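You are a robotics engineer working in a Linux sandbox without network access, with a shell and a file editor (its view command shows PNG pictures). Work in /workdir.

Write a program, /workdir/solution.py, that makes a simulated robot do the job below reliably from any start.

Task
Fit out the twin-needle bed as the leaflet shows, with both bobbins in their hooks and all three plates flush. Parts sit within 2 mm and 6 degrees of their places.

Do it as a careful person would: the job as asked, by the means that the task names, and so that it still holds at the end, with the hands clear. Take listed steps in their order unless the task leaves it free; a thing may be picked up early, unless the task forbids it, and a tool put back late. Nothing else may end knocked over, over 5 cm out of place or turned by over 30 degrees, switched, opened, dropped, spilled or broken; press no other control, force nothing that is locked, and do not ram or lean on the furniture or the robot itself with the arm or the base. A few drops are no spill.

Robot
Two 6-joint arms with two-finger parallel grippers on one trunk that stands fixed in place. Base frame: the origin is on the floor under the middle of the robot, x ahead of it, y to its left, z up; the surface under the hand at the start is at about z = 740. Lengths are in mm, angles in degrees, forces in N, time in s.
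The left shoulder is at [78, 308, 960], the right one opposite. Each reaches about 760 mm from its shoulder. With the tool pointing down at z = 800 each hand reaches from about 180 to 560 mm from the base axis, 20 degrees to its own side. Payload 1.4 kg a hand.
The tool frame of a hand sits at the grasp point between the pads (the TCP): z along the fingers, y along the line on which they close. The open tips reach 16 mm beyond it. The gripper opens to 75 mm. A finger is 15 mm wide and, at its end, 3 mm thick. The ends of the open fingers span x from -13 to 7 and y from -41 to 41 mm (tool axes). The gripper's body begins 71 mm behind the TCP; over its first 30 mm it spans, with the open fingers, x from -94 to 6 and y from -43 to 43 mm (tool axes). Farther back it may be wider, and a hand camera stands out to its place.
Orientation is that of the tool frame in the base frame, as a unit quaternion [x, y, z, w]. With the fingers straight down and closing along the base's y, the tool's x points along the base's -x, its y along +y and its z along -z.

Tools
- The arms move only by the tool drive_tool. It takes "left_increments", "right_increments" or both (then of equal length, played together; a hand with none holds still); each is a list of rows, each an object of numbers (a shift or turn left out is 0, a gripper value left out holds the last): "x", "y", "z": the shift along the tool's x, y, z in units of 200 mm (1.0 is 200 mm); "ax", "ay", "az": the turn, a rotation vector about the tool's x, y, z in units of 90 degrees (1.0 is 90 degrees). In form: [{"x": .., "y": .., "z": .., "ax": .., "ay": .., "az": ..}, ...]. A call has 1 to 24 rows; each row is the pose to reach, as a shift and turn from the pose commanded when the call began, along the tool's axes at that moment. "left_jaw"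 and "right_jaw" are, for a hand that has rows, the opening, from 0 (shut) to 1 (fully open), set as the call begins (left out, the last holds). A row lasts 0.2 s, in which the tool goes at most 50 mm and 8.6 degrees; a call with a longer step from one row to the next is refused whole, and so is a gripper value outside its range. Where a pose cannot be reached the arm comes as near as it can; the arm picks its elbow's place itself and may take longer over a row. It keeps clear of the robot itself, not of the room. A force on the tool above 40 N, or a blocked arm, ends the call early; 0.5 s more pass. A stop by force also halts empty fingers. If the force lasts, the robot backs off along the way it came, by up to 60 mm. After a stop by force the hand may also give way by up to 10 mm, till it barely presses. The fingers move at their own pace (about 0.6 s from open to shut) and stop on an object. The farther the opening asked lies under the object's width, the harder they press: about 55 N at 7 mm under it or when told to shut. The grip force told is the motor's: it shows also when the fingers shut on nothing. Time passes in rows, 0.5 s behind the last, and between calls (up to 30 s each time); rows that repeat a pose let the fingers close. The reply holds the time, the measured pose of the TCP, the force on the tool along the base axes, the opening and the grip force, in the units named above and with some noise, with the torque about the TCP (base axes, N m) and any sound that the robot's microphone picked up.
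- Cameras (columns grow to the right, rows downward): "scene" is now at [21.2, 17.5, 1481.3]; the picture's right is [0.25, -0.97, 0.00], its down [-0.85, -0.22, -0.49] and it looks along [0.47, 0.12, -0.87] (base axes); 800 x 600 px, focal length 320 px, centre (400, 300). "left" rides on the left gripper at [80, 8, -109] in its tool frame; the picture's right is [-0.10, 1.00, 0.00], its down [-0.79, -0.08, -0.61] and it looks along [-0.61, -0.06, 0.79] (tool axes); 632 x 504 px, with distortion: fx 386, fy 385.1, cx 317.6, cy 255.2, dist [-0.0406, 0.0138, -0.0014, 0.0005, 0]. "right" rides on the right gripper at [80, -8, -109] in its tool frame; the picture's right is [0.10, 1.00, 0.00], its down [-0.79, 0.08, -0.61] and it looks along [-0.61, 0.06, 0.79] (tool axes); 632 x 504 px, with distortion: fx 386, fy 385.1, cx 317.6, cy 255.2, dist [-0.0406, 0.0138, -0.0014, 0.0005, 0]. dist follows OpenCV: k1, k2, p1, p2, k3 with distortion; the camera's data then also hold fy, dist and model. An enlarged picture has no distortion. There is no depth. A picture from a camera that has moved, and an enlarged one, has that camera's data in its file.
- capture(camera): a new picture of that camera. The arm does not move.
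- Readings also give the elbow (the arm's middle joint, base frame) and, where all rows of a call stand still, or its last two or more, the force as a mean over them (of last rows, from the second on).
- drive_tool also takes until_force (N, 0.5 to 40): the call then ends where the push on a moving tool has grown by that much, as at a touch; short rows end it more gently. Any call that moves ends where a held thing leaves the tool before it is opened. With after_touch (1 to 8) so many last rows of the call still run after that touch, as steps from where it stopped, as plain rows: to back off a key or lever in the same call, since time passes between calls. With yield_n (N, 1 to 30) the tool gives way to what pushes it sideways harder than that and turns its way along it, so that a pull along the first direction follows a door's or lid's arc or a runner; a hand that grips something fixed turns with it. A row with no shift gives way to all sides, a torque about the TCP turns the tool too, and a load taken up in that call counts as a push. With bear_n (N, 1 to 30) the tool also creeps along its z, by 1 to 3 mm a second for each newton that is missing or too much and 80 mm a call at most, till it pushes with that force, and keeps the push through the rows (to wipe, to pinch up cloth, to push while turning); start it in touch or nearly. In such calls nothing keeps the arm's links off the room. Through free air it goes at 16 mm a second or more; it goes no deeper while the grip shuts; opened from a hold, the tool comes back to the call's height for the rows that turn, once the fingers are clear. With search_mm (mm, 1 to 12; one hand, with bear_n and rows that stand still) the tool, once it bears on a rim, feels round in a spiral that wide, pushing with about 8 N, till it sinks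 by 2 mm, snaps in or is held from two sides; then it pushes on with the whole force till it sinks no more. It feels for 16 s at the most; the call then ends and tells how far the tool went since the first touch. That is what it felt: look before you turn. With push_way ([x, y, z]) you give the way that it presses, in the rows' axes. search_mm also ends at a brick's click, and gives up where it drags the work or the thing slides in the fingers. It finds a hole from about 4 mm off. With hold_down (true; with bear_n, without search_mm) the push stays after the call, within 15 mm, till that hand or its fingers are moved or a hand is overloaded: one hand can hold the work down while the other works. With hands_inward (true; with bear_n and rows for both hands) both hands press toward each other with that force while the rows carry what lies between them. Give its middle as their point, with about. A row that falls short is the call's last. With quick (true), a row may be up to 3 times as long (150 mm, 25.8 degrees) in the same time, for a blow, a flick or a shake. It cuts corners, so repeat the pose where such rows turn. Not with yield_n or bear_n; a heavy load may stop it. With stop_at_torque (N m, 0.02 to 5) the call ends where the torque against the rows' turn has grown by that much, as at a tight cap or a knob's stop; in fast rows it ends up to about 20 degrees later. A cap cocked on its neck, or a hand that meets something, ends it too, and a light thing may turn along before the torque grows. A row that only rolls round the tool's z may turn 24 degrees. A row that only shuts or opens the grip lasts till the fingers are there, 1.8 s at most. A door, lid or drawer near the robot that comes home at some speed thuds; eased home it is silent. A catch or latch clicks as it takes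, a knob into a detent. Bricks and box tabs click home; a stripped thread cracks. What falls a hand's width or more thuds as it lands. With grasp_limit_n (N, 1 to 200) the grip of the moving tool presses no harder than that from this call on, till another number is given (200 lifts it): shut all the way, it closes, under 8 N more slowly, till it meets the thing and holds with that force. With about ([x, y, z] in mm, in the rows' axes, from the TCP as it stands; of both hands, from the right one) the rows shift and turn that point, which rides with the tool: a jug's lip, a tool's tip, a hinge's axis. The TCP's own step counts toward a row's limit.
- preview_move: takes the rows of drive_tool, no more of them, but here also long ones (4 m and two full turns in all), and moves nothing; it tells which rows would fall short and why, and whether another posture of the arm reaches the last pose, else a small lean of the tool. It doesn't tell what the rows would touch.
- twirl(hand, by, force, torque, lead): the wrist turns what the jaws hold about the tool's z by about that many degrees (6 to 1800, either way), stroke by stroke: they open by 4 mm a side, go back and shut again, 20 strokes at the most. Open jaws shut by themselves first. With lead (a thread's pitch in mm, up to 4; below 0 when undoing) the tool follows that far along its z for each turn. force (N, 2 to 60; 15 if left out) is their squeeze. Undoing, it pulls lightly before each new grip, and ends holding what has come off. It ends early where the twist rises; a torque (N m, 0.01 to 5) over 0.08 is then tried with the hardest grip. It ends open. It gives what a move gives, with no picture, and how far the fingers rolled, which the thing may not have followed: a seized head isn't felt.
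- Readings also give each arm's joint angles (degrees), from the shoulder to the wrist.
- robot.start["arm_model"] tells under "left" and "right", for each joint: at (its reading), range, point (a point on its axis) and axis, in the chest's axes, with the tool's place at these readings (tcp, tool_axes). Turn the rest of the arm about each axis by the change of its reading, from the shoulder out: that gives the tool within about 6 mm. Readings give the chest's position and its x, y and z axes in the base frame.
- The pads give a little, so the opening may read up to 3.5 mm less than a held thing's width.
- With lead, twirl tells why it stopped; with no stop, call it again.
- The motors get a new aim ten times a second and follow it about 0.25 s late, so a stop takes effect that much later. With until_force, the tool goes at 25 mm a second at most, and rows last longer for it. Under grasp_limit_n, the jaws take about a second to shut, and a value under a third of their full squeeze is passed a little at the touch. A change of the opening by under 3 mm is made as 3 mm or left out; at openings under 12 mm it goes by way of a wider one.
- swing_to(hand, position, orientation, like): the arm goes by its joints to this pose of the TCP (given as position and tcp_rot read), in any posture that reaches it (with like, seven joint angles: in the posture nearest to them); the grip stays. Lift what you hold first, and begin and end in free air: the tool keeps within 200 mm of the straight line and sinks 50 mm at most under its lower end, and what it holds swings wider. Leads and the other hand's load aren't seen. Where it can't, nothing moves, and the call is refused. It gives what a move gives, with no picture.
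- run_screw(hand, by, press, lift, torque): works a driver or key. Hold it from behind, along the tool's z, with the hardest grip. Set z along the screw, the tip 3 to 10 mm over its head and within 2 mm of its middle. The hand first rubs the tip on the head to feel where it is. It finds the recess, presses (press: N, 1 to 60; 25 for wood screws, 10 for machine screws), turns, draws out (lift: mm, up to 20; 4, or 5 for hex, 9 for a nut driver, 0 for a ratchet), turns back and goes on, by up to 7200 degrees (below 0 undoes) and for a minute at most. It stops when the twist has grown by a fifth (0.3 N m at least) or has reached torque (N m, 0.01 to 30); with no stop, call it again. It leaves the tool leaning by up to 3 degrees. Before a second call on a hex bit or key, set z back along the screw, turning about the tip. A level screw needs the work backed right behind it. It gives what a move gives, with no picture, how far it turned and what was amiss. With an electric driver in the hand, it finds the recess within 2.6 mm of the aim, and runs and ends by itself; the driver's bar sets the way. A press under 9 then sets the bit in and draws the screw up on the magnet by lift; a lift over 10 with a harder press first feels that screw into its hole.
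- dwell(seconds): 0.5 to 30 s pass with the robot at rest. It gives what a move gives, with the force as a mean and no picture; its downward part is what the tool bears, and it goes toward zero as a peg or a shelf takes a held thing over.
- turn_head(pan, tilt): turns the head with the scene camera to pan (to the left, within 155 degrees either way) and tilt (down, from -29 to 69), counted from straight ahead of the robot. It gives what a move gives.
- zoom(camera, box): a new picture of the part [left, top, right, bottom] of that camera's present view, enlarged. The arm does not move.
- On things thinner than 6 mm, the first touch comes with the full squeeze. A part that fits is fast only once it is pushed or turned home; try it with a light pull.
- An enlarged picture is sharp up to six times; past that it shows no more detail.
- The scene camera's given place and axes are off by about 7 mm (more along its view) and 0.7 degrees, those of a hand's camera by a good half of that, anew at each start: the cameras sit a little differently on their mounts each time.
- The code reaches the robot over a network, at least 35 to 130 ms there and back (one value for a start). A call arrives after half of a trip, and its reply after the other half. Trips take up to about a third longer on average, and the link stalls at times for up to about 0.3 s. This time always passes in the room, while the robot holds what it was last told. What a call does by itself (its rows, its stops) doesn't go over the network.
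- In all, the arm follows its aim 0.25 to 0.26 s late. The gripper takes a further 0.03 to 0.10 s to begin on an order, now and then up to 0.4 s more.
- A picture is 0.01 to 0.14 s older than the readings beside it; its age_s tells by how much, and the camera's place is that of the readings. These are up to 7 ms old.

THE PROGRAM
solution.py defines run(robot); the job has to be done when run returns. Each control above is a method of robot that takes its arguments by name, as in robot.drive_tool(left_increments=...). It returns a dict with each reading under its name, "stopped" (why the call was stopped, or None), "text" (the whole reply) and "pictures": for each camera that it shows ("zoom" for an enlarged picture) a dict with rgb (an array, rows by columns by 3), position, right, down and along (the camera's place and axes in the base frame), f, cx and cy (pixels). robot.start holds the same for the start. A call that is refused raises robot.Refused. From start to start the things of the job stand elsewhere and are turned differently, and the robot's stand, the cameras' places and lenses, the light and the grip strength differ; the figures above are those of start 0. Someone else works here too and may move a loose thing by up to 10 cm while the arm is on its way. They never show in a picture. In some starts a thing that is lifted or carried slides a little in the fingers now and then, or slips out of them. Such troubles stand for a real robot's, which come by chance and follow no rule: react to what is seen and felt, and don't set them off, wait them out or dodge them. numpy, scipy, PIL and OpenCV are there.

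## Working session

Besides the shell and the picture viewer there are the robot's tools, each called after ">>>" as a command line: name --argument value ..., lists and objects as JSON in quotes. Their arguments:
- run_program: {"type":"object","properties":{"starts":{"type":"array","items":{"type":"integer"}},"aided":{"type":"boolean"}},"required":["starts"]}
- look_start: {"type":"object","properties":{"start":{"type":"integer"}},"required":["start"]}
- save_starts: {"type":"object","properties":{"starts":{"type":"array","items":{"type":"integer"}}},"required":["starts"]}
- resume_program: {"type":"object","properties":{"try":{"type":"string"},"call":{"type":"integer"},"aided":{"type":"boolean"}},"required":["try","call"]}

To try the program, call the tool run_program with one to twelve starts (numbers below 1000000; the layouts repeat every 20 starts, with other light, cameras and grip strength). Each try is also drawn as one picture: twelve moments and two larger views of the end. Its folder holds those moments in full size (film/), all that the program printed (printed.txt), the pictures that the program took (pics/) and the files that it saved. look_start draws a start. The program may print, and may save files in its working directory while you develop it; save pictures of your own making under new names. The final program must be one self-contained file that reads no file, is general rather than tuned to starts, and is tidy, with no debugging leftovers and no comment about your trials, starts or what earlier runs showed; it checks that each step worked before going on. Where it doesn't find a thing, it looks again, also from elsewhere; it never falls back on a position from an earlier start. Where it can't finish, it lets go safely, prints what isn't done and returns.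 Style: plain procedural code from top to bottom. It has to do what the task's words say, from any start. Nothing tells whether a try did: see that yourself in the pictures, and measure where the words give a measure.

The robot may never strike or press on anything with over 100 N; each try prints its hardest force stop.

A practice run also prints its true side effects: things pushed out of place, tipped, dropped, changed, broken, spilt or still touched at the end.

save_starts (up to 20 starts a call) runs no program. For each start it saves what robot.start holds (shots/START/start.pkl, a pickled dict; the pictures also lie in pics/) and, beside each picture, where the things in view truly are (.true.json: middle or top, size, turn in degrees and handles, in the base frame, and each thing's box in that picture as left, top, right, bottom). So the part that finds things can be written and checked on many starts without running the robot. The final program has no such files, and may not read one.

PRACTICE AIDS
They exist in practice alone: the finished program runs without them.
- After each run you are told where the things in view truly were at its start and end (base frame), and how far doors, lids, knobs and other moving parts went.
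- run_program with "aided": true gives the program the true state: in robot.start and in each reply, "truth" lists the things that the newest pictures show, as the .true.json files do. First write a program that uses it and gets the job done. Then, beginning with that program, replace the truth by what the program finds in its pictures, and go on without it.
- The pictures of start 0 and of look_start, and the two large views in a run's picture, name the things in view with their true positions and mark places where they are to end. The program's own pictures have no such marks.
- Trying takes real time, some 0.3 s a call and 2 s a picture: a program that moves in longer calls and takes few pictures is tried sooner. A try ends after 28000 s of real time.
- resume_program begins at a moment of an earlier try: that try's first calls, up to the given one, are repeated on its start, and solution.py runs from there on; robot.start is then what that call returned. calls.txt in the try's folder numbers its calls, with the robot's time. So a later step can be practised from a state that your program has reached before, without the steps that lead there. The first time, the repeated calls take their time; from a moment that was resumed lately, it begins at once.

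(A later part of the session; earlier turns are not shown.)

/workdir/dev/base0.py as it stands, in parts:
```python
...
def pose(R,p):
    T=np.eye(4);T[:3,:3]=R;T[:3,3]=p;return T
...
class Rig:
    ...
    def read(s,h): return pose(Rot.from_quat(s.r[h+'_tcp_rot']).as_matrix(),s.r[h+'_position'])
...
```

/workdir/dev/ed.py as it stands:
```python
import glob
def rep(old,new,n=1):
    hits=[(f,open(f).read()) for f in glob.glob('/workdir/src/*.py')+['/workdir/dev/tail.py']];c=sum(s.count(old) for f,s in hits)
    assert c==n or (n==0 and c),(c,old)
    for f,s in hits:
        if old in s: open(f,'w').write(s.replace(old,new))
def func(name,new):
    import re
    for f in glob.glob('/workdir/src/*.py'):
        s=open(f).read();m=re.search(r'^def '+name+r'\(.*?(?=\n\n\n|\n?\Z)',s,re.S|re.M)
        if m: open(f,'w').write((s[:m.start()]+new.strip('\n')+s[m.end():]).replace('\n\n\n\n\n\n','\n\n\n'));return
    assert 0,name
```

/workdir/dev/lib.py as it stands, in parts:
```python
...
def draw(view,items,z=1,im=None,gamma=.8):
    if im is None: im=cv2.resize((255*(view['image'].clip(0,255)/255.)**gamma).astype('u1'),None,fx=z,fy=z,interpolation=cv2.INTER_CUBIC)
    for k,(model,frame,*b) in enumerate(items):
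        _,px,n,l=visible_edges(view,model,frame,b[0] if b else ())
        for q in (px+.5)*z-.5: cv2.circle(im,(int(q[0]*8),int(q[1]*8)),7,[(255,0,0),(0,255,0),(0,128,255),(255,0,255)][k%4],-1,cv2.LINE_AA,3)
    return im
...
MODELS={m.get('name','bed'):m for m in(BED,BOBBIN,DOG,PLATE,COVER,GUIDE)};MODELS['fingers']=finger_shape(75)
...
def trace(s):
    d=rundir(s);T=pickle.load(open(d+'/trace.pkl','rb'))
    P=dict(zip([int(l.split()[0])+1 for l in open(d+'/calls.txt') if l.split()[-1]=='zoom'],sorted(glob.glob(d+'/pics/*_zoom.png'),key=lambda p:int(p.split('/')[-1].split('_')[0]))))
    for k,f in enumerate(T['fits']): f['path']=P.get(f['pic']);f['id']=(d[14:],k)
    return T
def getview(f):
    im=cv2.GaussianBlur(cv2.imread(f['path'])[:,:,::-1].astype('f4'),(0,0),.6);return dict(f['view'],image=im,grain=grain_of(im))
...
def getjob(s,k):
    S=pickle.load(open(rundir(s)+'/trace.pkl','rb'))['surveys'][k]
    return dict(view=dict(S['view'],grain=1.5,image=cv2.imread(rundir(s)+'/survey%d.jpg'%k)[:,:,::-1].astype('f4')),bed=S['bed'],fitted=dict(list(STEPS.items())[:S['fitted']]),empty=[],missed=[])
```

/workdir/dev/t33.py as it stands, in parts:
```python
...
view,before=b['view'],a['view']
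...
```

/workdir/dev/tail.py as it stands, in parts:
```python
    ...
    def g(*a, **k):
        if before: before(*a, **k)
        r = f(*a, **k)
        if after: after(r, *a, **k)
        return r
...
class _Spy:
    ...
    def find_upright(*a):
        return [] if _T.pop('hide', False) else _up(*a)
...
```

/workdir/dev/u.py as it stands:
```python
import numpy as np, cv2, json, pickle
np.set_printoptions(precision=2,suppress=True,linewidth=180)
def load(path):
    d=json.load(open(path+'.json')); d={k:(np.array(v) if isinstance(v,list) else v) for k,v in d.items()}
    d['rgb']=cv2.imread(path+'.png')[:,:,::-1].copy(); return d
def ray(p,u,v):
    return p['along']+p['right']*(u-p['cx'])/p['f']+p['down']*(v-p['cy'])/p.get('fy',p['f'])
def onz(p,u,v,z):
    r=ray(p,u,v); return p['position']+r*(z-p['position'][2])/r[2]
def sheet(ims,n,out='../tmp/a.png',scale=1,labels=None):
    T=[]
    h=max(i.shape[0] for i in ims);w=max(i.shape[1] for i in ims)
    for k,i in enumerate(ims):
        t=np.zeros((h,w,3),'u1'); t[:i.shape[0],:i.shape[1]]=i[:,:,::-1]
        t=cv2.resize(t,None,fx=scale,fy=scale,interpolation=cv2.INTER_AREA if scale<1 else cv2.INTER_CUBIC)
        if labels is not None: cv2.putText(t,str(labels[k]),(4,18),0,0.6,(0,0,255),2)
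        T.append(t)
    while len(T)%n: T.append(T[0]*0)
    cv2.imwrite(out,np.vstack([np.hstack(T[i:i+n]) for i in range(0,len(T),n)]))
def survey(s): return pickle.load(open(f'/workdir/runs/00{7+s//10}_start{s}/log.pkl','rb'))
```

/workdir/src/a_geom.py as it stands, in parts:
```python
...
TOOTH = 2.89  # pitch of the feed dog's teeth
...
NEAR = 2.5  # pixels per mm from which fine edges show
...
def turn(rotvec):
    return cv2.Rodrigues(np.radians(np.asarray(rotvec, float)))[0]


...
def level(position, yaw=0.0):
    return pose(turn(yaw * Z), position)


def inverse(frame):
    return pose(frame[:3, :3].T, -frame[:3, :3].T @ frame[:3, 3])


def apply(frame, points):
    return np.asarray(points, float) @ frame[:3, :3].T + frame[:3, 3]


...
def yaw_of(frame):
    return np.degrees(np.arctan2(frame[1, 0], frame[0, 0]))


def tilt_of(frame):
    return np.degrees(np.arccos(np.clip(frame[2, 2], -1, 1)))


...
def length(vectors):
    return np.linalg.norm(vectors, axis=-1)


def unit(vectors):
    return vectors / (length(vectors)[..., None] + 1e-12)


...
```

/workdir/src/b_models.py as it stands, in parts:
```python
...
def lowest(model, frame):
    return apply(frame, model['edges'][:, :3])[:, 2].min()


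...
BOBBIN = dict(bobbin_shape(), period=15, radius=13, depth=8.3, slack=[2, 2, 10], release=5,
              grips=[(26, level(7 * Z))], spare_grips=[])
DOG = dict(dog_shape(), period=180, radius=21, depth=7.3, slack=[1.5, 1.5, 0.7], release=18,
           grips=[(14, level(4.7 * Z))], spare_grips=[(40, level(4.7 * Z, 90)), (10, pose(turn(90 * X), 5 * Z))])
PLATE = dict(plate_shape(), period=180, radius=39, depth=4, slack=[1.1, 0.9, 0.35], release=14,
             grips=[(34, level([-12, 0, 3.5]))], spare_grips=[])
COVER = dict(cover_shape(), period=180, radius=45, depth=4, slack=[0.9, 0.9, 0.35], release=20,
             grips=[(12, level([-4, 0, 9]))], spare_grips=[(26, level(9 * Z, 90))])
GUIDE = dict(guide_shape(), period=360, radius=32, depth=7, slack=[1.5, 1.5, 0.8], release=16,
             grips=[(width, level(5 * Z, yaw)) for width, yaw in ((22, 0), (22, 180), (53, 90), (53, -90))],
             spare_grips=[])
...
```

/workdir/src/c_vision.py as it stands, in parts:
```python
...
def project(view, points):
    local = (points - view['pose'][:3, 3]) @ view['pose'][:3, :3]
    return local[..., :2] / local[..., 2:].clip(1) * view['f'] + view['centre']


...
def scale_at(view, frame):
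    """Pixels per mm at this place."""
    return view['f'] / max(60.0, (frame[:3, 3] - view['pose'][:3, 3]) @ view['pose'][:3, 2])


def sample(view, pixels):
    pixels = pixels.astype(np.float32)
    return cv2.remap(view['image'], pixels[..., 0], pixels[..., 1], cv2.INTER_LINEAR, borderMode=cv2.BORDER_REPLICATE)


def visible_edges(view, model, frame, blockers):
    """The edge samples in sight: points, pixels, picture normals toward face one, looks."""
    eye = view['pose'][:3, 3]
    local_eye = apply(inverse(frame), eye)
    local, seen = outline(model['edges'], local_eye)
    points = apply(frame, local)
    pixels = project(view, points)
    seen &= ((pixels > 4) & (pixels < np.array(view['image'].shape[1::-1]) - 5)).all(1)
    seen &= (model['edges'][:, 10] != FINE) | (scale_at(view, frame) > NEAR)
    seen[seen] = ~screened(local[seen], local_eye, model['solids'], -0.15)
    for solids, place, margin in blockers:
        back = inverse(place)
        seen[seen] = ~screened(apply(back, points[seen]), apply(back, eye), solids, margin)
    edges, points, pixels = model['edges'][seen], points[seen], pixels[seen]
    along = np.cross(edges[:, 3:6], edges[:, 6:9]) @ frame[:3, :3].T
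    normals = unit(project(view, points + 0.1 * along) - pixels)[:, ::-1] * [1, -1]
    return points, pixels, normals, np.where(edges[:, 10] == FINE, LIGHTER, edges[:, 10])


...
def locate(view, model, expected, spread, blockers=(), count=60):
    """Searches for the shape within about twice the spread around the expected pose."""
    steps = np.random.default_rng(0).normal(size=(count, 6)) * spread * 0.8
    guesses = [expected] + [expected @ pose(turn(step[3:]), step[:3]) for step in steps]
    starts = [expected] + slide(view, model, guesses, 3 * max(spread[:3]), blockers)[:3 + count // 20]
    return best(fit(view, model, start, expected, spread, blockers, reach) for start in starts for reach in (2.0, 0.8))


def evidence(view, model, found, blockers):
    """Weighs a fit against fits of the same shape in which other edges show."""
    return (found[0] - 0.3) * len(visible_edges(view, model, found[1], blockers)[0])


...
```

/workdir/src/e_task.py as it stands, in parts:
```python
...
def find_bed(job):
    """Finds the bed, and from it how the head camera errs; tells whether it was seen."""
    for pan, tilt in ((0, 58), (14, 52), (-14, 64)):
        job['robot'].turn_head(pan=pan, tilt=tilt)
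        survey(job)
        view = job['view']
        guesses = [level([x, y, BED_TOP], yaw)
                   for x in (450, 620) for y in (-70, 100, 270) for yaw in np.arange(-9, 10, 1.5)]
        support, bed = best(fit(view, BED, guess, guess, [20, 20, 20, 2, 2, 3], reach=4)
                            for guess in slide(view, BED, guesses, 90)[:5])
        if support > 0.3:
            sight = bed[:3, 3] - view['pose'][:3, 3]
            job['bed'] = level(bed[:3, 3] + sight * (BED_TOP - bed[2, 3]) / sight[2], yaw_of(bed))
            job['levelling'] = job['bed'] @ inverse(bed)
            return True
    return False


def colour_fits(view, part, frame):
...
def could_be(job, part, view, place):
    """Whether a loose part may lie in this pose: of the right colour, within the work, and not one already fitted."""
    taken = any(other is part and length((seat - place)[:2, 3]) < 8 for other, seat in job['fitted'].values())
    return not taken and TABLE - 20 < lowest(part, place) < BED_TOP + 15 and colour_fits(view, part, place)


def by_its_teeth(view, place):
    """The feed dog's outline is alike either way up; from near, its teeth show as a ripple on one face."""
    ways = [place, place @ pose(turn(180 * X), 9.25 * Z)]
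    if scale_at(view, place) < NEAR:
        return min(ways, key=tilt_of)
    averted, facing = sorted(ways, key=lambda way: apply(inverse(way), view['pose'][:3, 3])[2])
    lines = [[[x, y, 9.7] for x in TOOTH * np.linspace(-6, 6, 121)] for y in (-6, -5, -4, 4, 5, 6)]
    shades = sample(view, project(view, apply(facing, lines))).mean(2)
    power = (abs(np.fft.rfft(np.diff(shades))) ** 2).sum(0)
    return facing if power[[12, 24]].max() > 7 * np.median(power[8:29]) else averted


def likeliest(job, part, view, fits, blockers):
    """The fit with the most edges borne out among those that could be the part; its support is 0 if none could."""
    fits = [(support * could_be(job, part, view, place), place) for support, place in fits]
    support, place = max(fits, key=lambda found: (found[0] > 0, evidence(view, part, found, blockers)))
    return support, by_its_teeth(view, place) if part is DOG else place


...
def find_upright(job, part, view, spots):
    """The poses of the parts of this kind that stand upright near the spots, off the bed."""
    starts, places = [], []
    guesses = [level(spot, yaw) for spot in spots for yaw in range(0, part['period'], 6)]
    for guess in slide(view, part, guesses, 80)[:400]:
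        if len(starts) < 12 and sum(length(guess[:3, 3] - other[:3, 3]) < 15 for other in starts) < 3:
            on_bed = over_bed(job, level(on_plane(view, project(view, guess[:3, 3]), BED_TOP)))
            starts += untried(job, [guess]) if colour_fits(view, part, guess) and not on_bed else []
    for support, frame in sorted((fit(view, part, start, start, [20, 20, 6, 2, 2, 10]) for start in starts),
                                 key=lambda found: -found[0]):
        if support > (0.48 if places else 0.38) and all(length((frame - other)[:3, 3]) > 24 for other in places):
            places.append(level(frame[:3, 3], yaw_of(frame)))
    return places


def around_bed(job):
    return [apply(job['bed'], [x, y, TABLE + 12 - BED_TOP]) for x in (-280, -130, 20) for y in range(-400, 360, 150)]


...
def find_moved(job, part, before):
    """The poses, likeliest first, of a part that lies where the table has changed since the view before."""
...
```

```bash
cd /workdir/dev && cat > t45.py <<'E'
from lib import *
F=trace('035_start103')['fits'];ims=[]
for i in (6,7,8,14,15):
    f=F[i];v=getview(f);g=f['seen']
    spots=np.outer(np.linspace(-6,6,5),X)+11*Z
    sh=np.array([[x,y,2] for x in(-25,25) for y in(-18,0,18)])
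    c=lambda s:np.median(sample(v,project(v,apply(g,s))[None])[0],0).round()
    print(i,'sup %.2f'%f['support'],'tilt %.0f low %.0f'%(tilt_of(g),lowest(COVER,g)),'handle',c(spots),'sheet',c(sh),colour_fits(v,COVER,g),'ev %.0f'%evidence(v,COVER,(f['support'],g),f['blockers']))
    ims.append(draw(v,[(COVER,g)],1,gamma=.7))
j=getjob('035_start103',2);v=j['view'];g=level([364,25,740],152)
print('scene',np.median(sample(v,project(v,apply(g,spots))[None])[0],0),np.median(sample(v,project(v,apply(g,sh))[None])[0],0),colour_fits(v,COVER,g),'bed',np.median(sample(v,project(v,apply(j['bed'],[[-55,y,0] for y in range(-100,101,20)]))[None])[0],0))
u,w=project(v,g[:3,3]).astype(int);ims.append(cv2.resize(v['image'][w-126:w+126,u-158:u+158].astype('u1'),None,fx=2,fy=2))
sheet(ims,3,labels=['6','7','8','14','15','scene'],scale=.62)
E
python t45.py
```

```text
[ WARN:0@0.499] global loadsave.cpp:275 findDecoder imread_(''): can't open/read file: check file path/integrity
Traceback (most recent call last):
  File "/workdir/dev/t45.py", line 4, in <module>
    f=F[i];v=getview(f);g=f['seen']
             ~~~~~~~^^^
  File "/workdir/dev/lib.py", line 42, in getview
    im=cv2.GaussianBlur(cv2.imread(f['path'])[:,:,::-1].astype('f4'),(0,0),.6);return dict(f['view'],image=im,grain=grain_of(im))
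                        ~~~~~~~~~~~~~~~~~~~~~^^^^^^^^^^
TypeError: 'NoneType' object is not subscriptable
```

View /workdir/tmp/a.png

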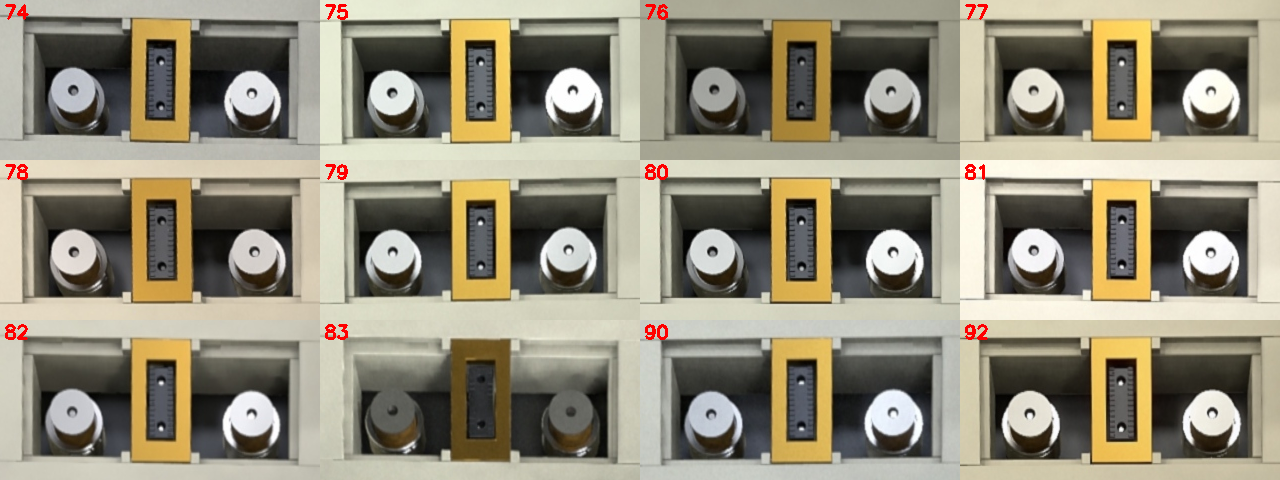

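```bash
cd /workdir; d=runs/035_start103; ls $d; ls $d/pics | wc -l; ls $d/pics | grep png | head -12; ls $d/pics | grep -c zoom.png; head -3 $d/calls.txt; wc -l $d/calls.txt; sed -n 536,541p $d/calls.txt; tail -2 $d/calls.txt
```

```text
calls.txt
film
film.png
pics
printed.txt
solution.py
survey0.jpg
survey1.jpg
survey2.jpg
survey3.jpg
survey4.jpg
trace.pkl
trace.txt
98
591_left.png
592_right.png
600_scene.png
601_zoom.png
602_zoom.png
603_zoom.png
604_zoom.png
605_zoom.png
606_zoom.png
608_zoom.png
609_zoom.png
614_zoom.png
42
1 0.8 s swing_to
2 1.5 s swing_to
3 2.6 s turn_head
648 runs/035_start103/calls.txt
536 830.0 s drive_tool
537 830.8 s swing_to
538 830.8 s capture
539 830.9 s capture
540 831.7 s swing_to
541 832.4 s swing_to
647 989.4 s zoom
648 989.5 s zoom
```

```bash
cd /workdir/dev && python - <<'E'
s=open('lib.py').read()
old=s[s.index("    P=dict(zip("):s.index("    for k,f in enumerate(T['fits'])")]
new="""    C=[l.split() for l in open(d+'/calls.txt')];off=len(C)-int(open(d+'/trace.txt').read().strip().split('\\n')[-1].split()[0])
    P=dict(zip([int(c[0])-off+1 for c in C[off:] if c[-1]=='zoom'],sorted(glob.glob(d+'/pics/*_zoom.png'),key=lambda p:int(p.split('/')[-1].split('_')[0]))))
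"""
open('lib.py','w').write(s.replace(old,new))
E
rm -f ../tmp/a.png; python t45.py
```

```text
6 sup 0.73 tilt 179 low 730 handle [35. 33. 30.] sheet [55. 52. 49.] True ev 66
7 sup 0.74 tilt 179 low 730 handle [35. 33. 30.] sheet [55. 52. 49.] True ev 68
8 sup 0.82 tilt 179 low 725 handle [255. 254. 248.] sheet [254. 237. 216.] True ev 79
14 sup 0.66 tilt 1 low 743 handle [33. 29. 24.] sheet [63. 56. 46.] False ev 74
15 sup 0.26 tilt 4 low 738 handle [38. 34. 31.] sheet [71. 67. 54.] True ev -9
scene [26.98 24.04 21.29] [52.5 47.5 41.5] False bed [159.1  143.1  117.41]
```

View /workdir/tmp/a.png

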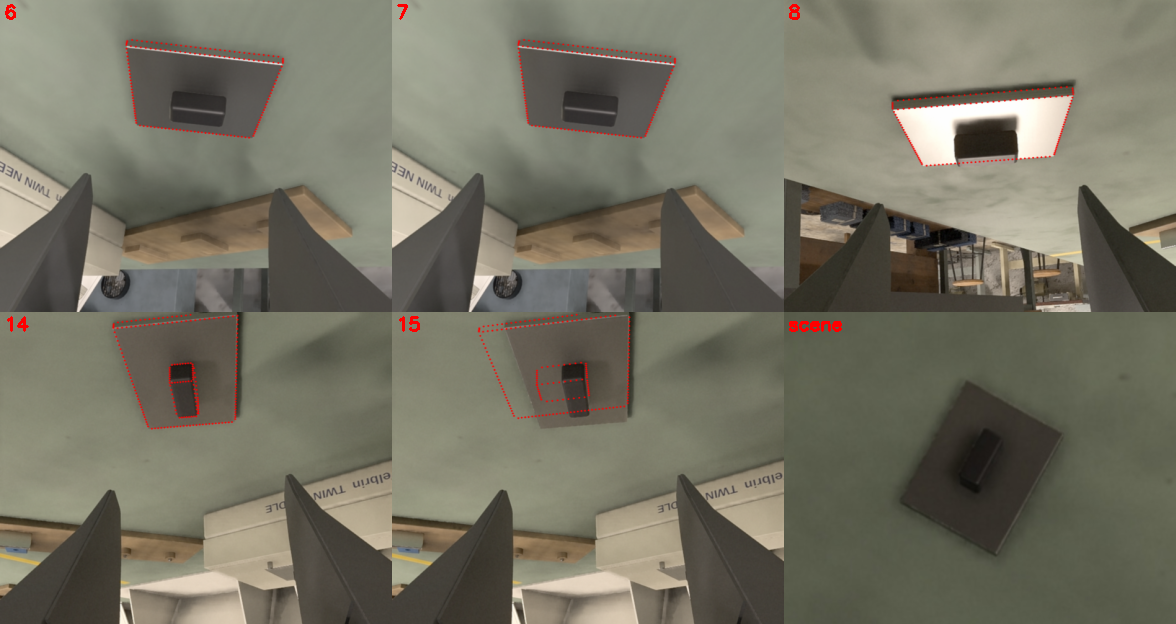

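```bash
cd /workdir/dev && cat > t46.py <<'E'
from lib import *
import json,os
from multiprocessing import Pool
N={'topstitch bobbin':(BOBBIN,0),'hook cover':(COVER,90),'twin feed dog':(DOG,90),'brass throat plate':(PLATE,90),'edge guide':(GUIDE,180)}
def col(view,part,frame):
    spots = np.outer(np.linspace(-6, 6, 5), X)
    if part is BOBBIN:
        toward = unit(apply(inverse(frame), view['pose'][:3, 3]) * [1, 1, 0])
        spots = 12 * toward + 5 * Z + np.outer(np.linspace(-4, 4, 5), np.cross(Z, toward))
    elif part is PLATE: spots = np.array([[x, y, 2] for x in (-29, 29) for y in (-10, 0, 10)])
    else: spots += (11 if part is COVER else 5) * Z
    return np.median(sample(view, project(view, apply(frame, spots))[None])[0], 0)
def one(d):
    s=int(d.split('start')[1]);th={}
    for c in('scene','left','right'):
        for t in json.load(open(f'../shots/{s%20}/pics/000_{c}.true.json'))['things']: th[(t['name'],*t['centre'])]=t
    j=getjob(d.split('/')[-1],1);v=j['view'];o=[]
    bed=np.median(sample(v,project(v,apply(j['bed'],[[-55,y,0] for y in range(-100,101,20)]))[None])[0],0)
    dog=[t for t in th.values() if 'feed' in t['name']];tb=np.round((j['bed'][:2,3]-[0,10])/50)*50+[0,10]
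    for t in th.values():
        if t['name'] in N:
            part,dy=N[t['name']];g=level([*(t['centre'][:2]+j['bed'][:2,3]-tb),t['foot_top_z'][0]],t['yaw']+dy)
            sup,g=locate(v,part,g,[4,4,2,.5,.5,2],count=20);o.append((s,part['name'],sup,col(v,part,g),bed,colour_fits(v,part,g)))
        if t['name']=='plate board':
            p=np.array([*(t['centre'][:2]+j['bed'][:2,3]-tb),757])+turn((t['yaw']+90)*Z)@[40,40,0];o.append((s,'board',1,sample(v,project(v,p)[None,None])[0,0],bed,0))
    o.append((s,'table',1,sample(v,project(v,np.array([*(j['bed'][:2,3]-[130,0]),740.]))[None,None])[0,0],bed,0))
    return o
D={int(d.split('start')[1]):d for d in sorted(glob.glob('../runs/*')) if os.path.exists(d+'/survey1.jpg') and int(d.split('/')[2][:3])<34}
with Pool(4) as p: R=sum(p.map(one,list(D.values())),[])
pickle.dump(R,open('../tmp/cols.pkl','wb'));print(len(D),'starts')
for n in ('bobbin','feed dog','throat plate','hook cover','edge guide','board','table'):
    r=[x for x in R if x[1]==n and x[2]>.35];c=np.array([x[3] for x in r]);b=np.array([x[4] for x in r]);q=c[:,2]/c[:,0];P=[0,3,10,50,90,97,100]
    print(n,len(r),'b/r',np.percentile(q,P),'norm',np.percentile(q/(b[:,2]/b[:,0]),P),'g',np.percentile(c[:,1],[0,50,100]).round(),'fails',[(x[0],x[3].round().tolist()) for x in r if not x[5] and n not in('board','table')])
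print('bed b/r',np.percentile([x[4][2]/x[4][0] for x in R],P))
E
timeout 550 python t46.py
```

```text
46 starts
bobbin 92 b/r [0.15 0.17 0.18 0.21 0.26 0.31 0.47] norm [0.15 0.19 0.21 0.24 0.29 0.32 0.51] g [35. 51. 93.] fails [(43, [88.0, 65.0, 41.0])]
feed dog 46 b/r [0.96 0.97 1.01 1.08 1.2  1.26 1.3 ] norm [1.13 1.16 1.18 1.22 1.24 1.26 1.28] g [ 38.  80. 149.] fails []
throat plate 46 b/r [0.18 0.23 0.28 0.6  0.82 0.97 1.  ] norm [0.21 0.26 0.31 0.7  0.9  1.04 1.1 ] g [ 36. 236. 254.] fails []
hook cover 92 b/r [0.91 0.92 0.93 1.02 1.15 1.21 1.27] norm [1.05 1.08 1.11 1.15 1.2  1.23 1.27] g [ 25.  98. 152.] fails []
edge guide 46 b/r [1.62 1.85 1.93 2.13 2.49 2.71 2.77] norm [1.78 2.09 2.23 2.37 2.77 3.01 3.07] g [ 77.  98. 143.] fails []
board 46 b/r [0.58 0.59 0.6  0.67 0.72 0.75 0.79] norm [0.67 0.68 0.7  0.74 0.76 0.76 0.77] g [101. 152. 202.] fails []
table 46 b/r [0.89 0.91 0.91 1.   1.1  1.13 1.21] norm [1.01 1.06 1.09 1.12 1.14 1.15 1.16] g [ 84. 127. 172.] fails []
bed b/r [0.81 0.82 0.82 0.9  0.98 1.01 1.05]
```

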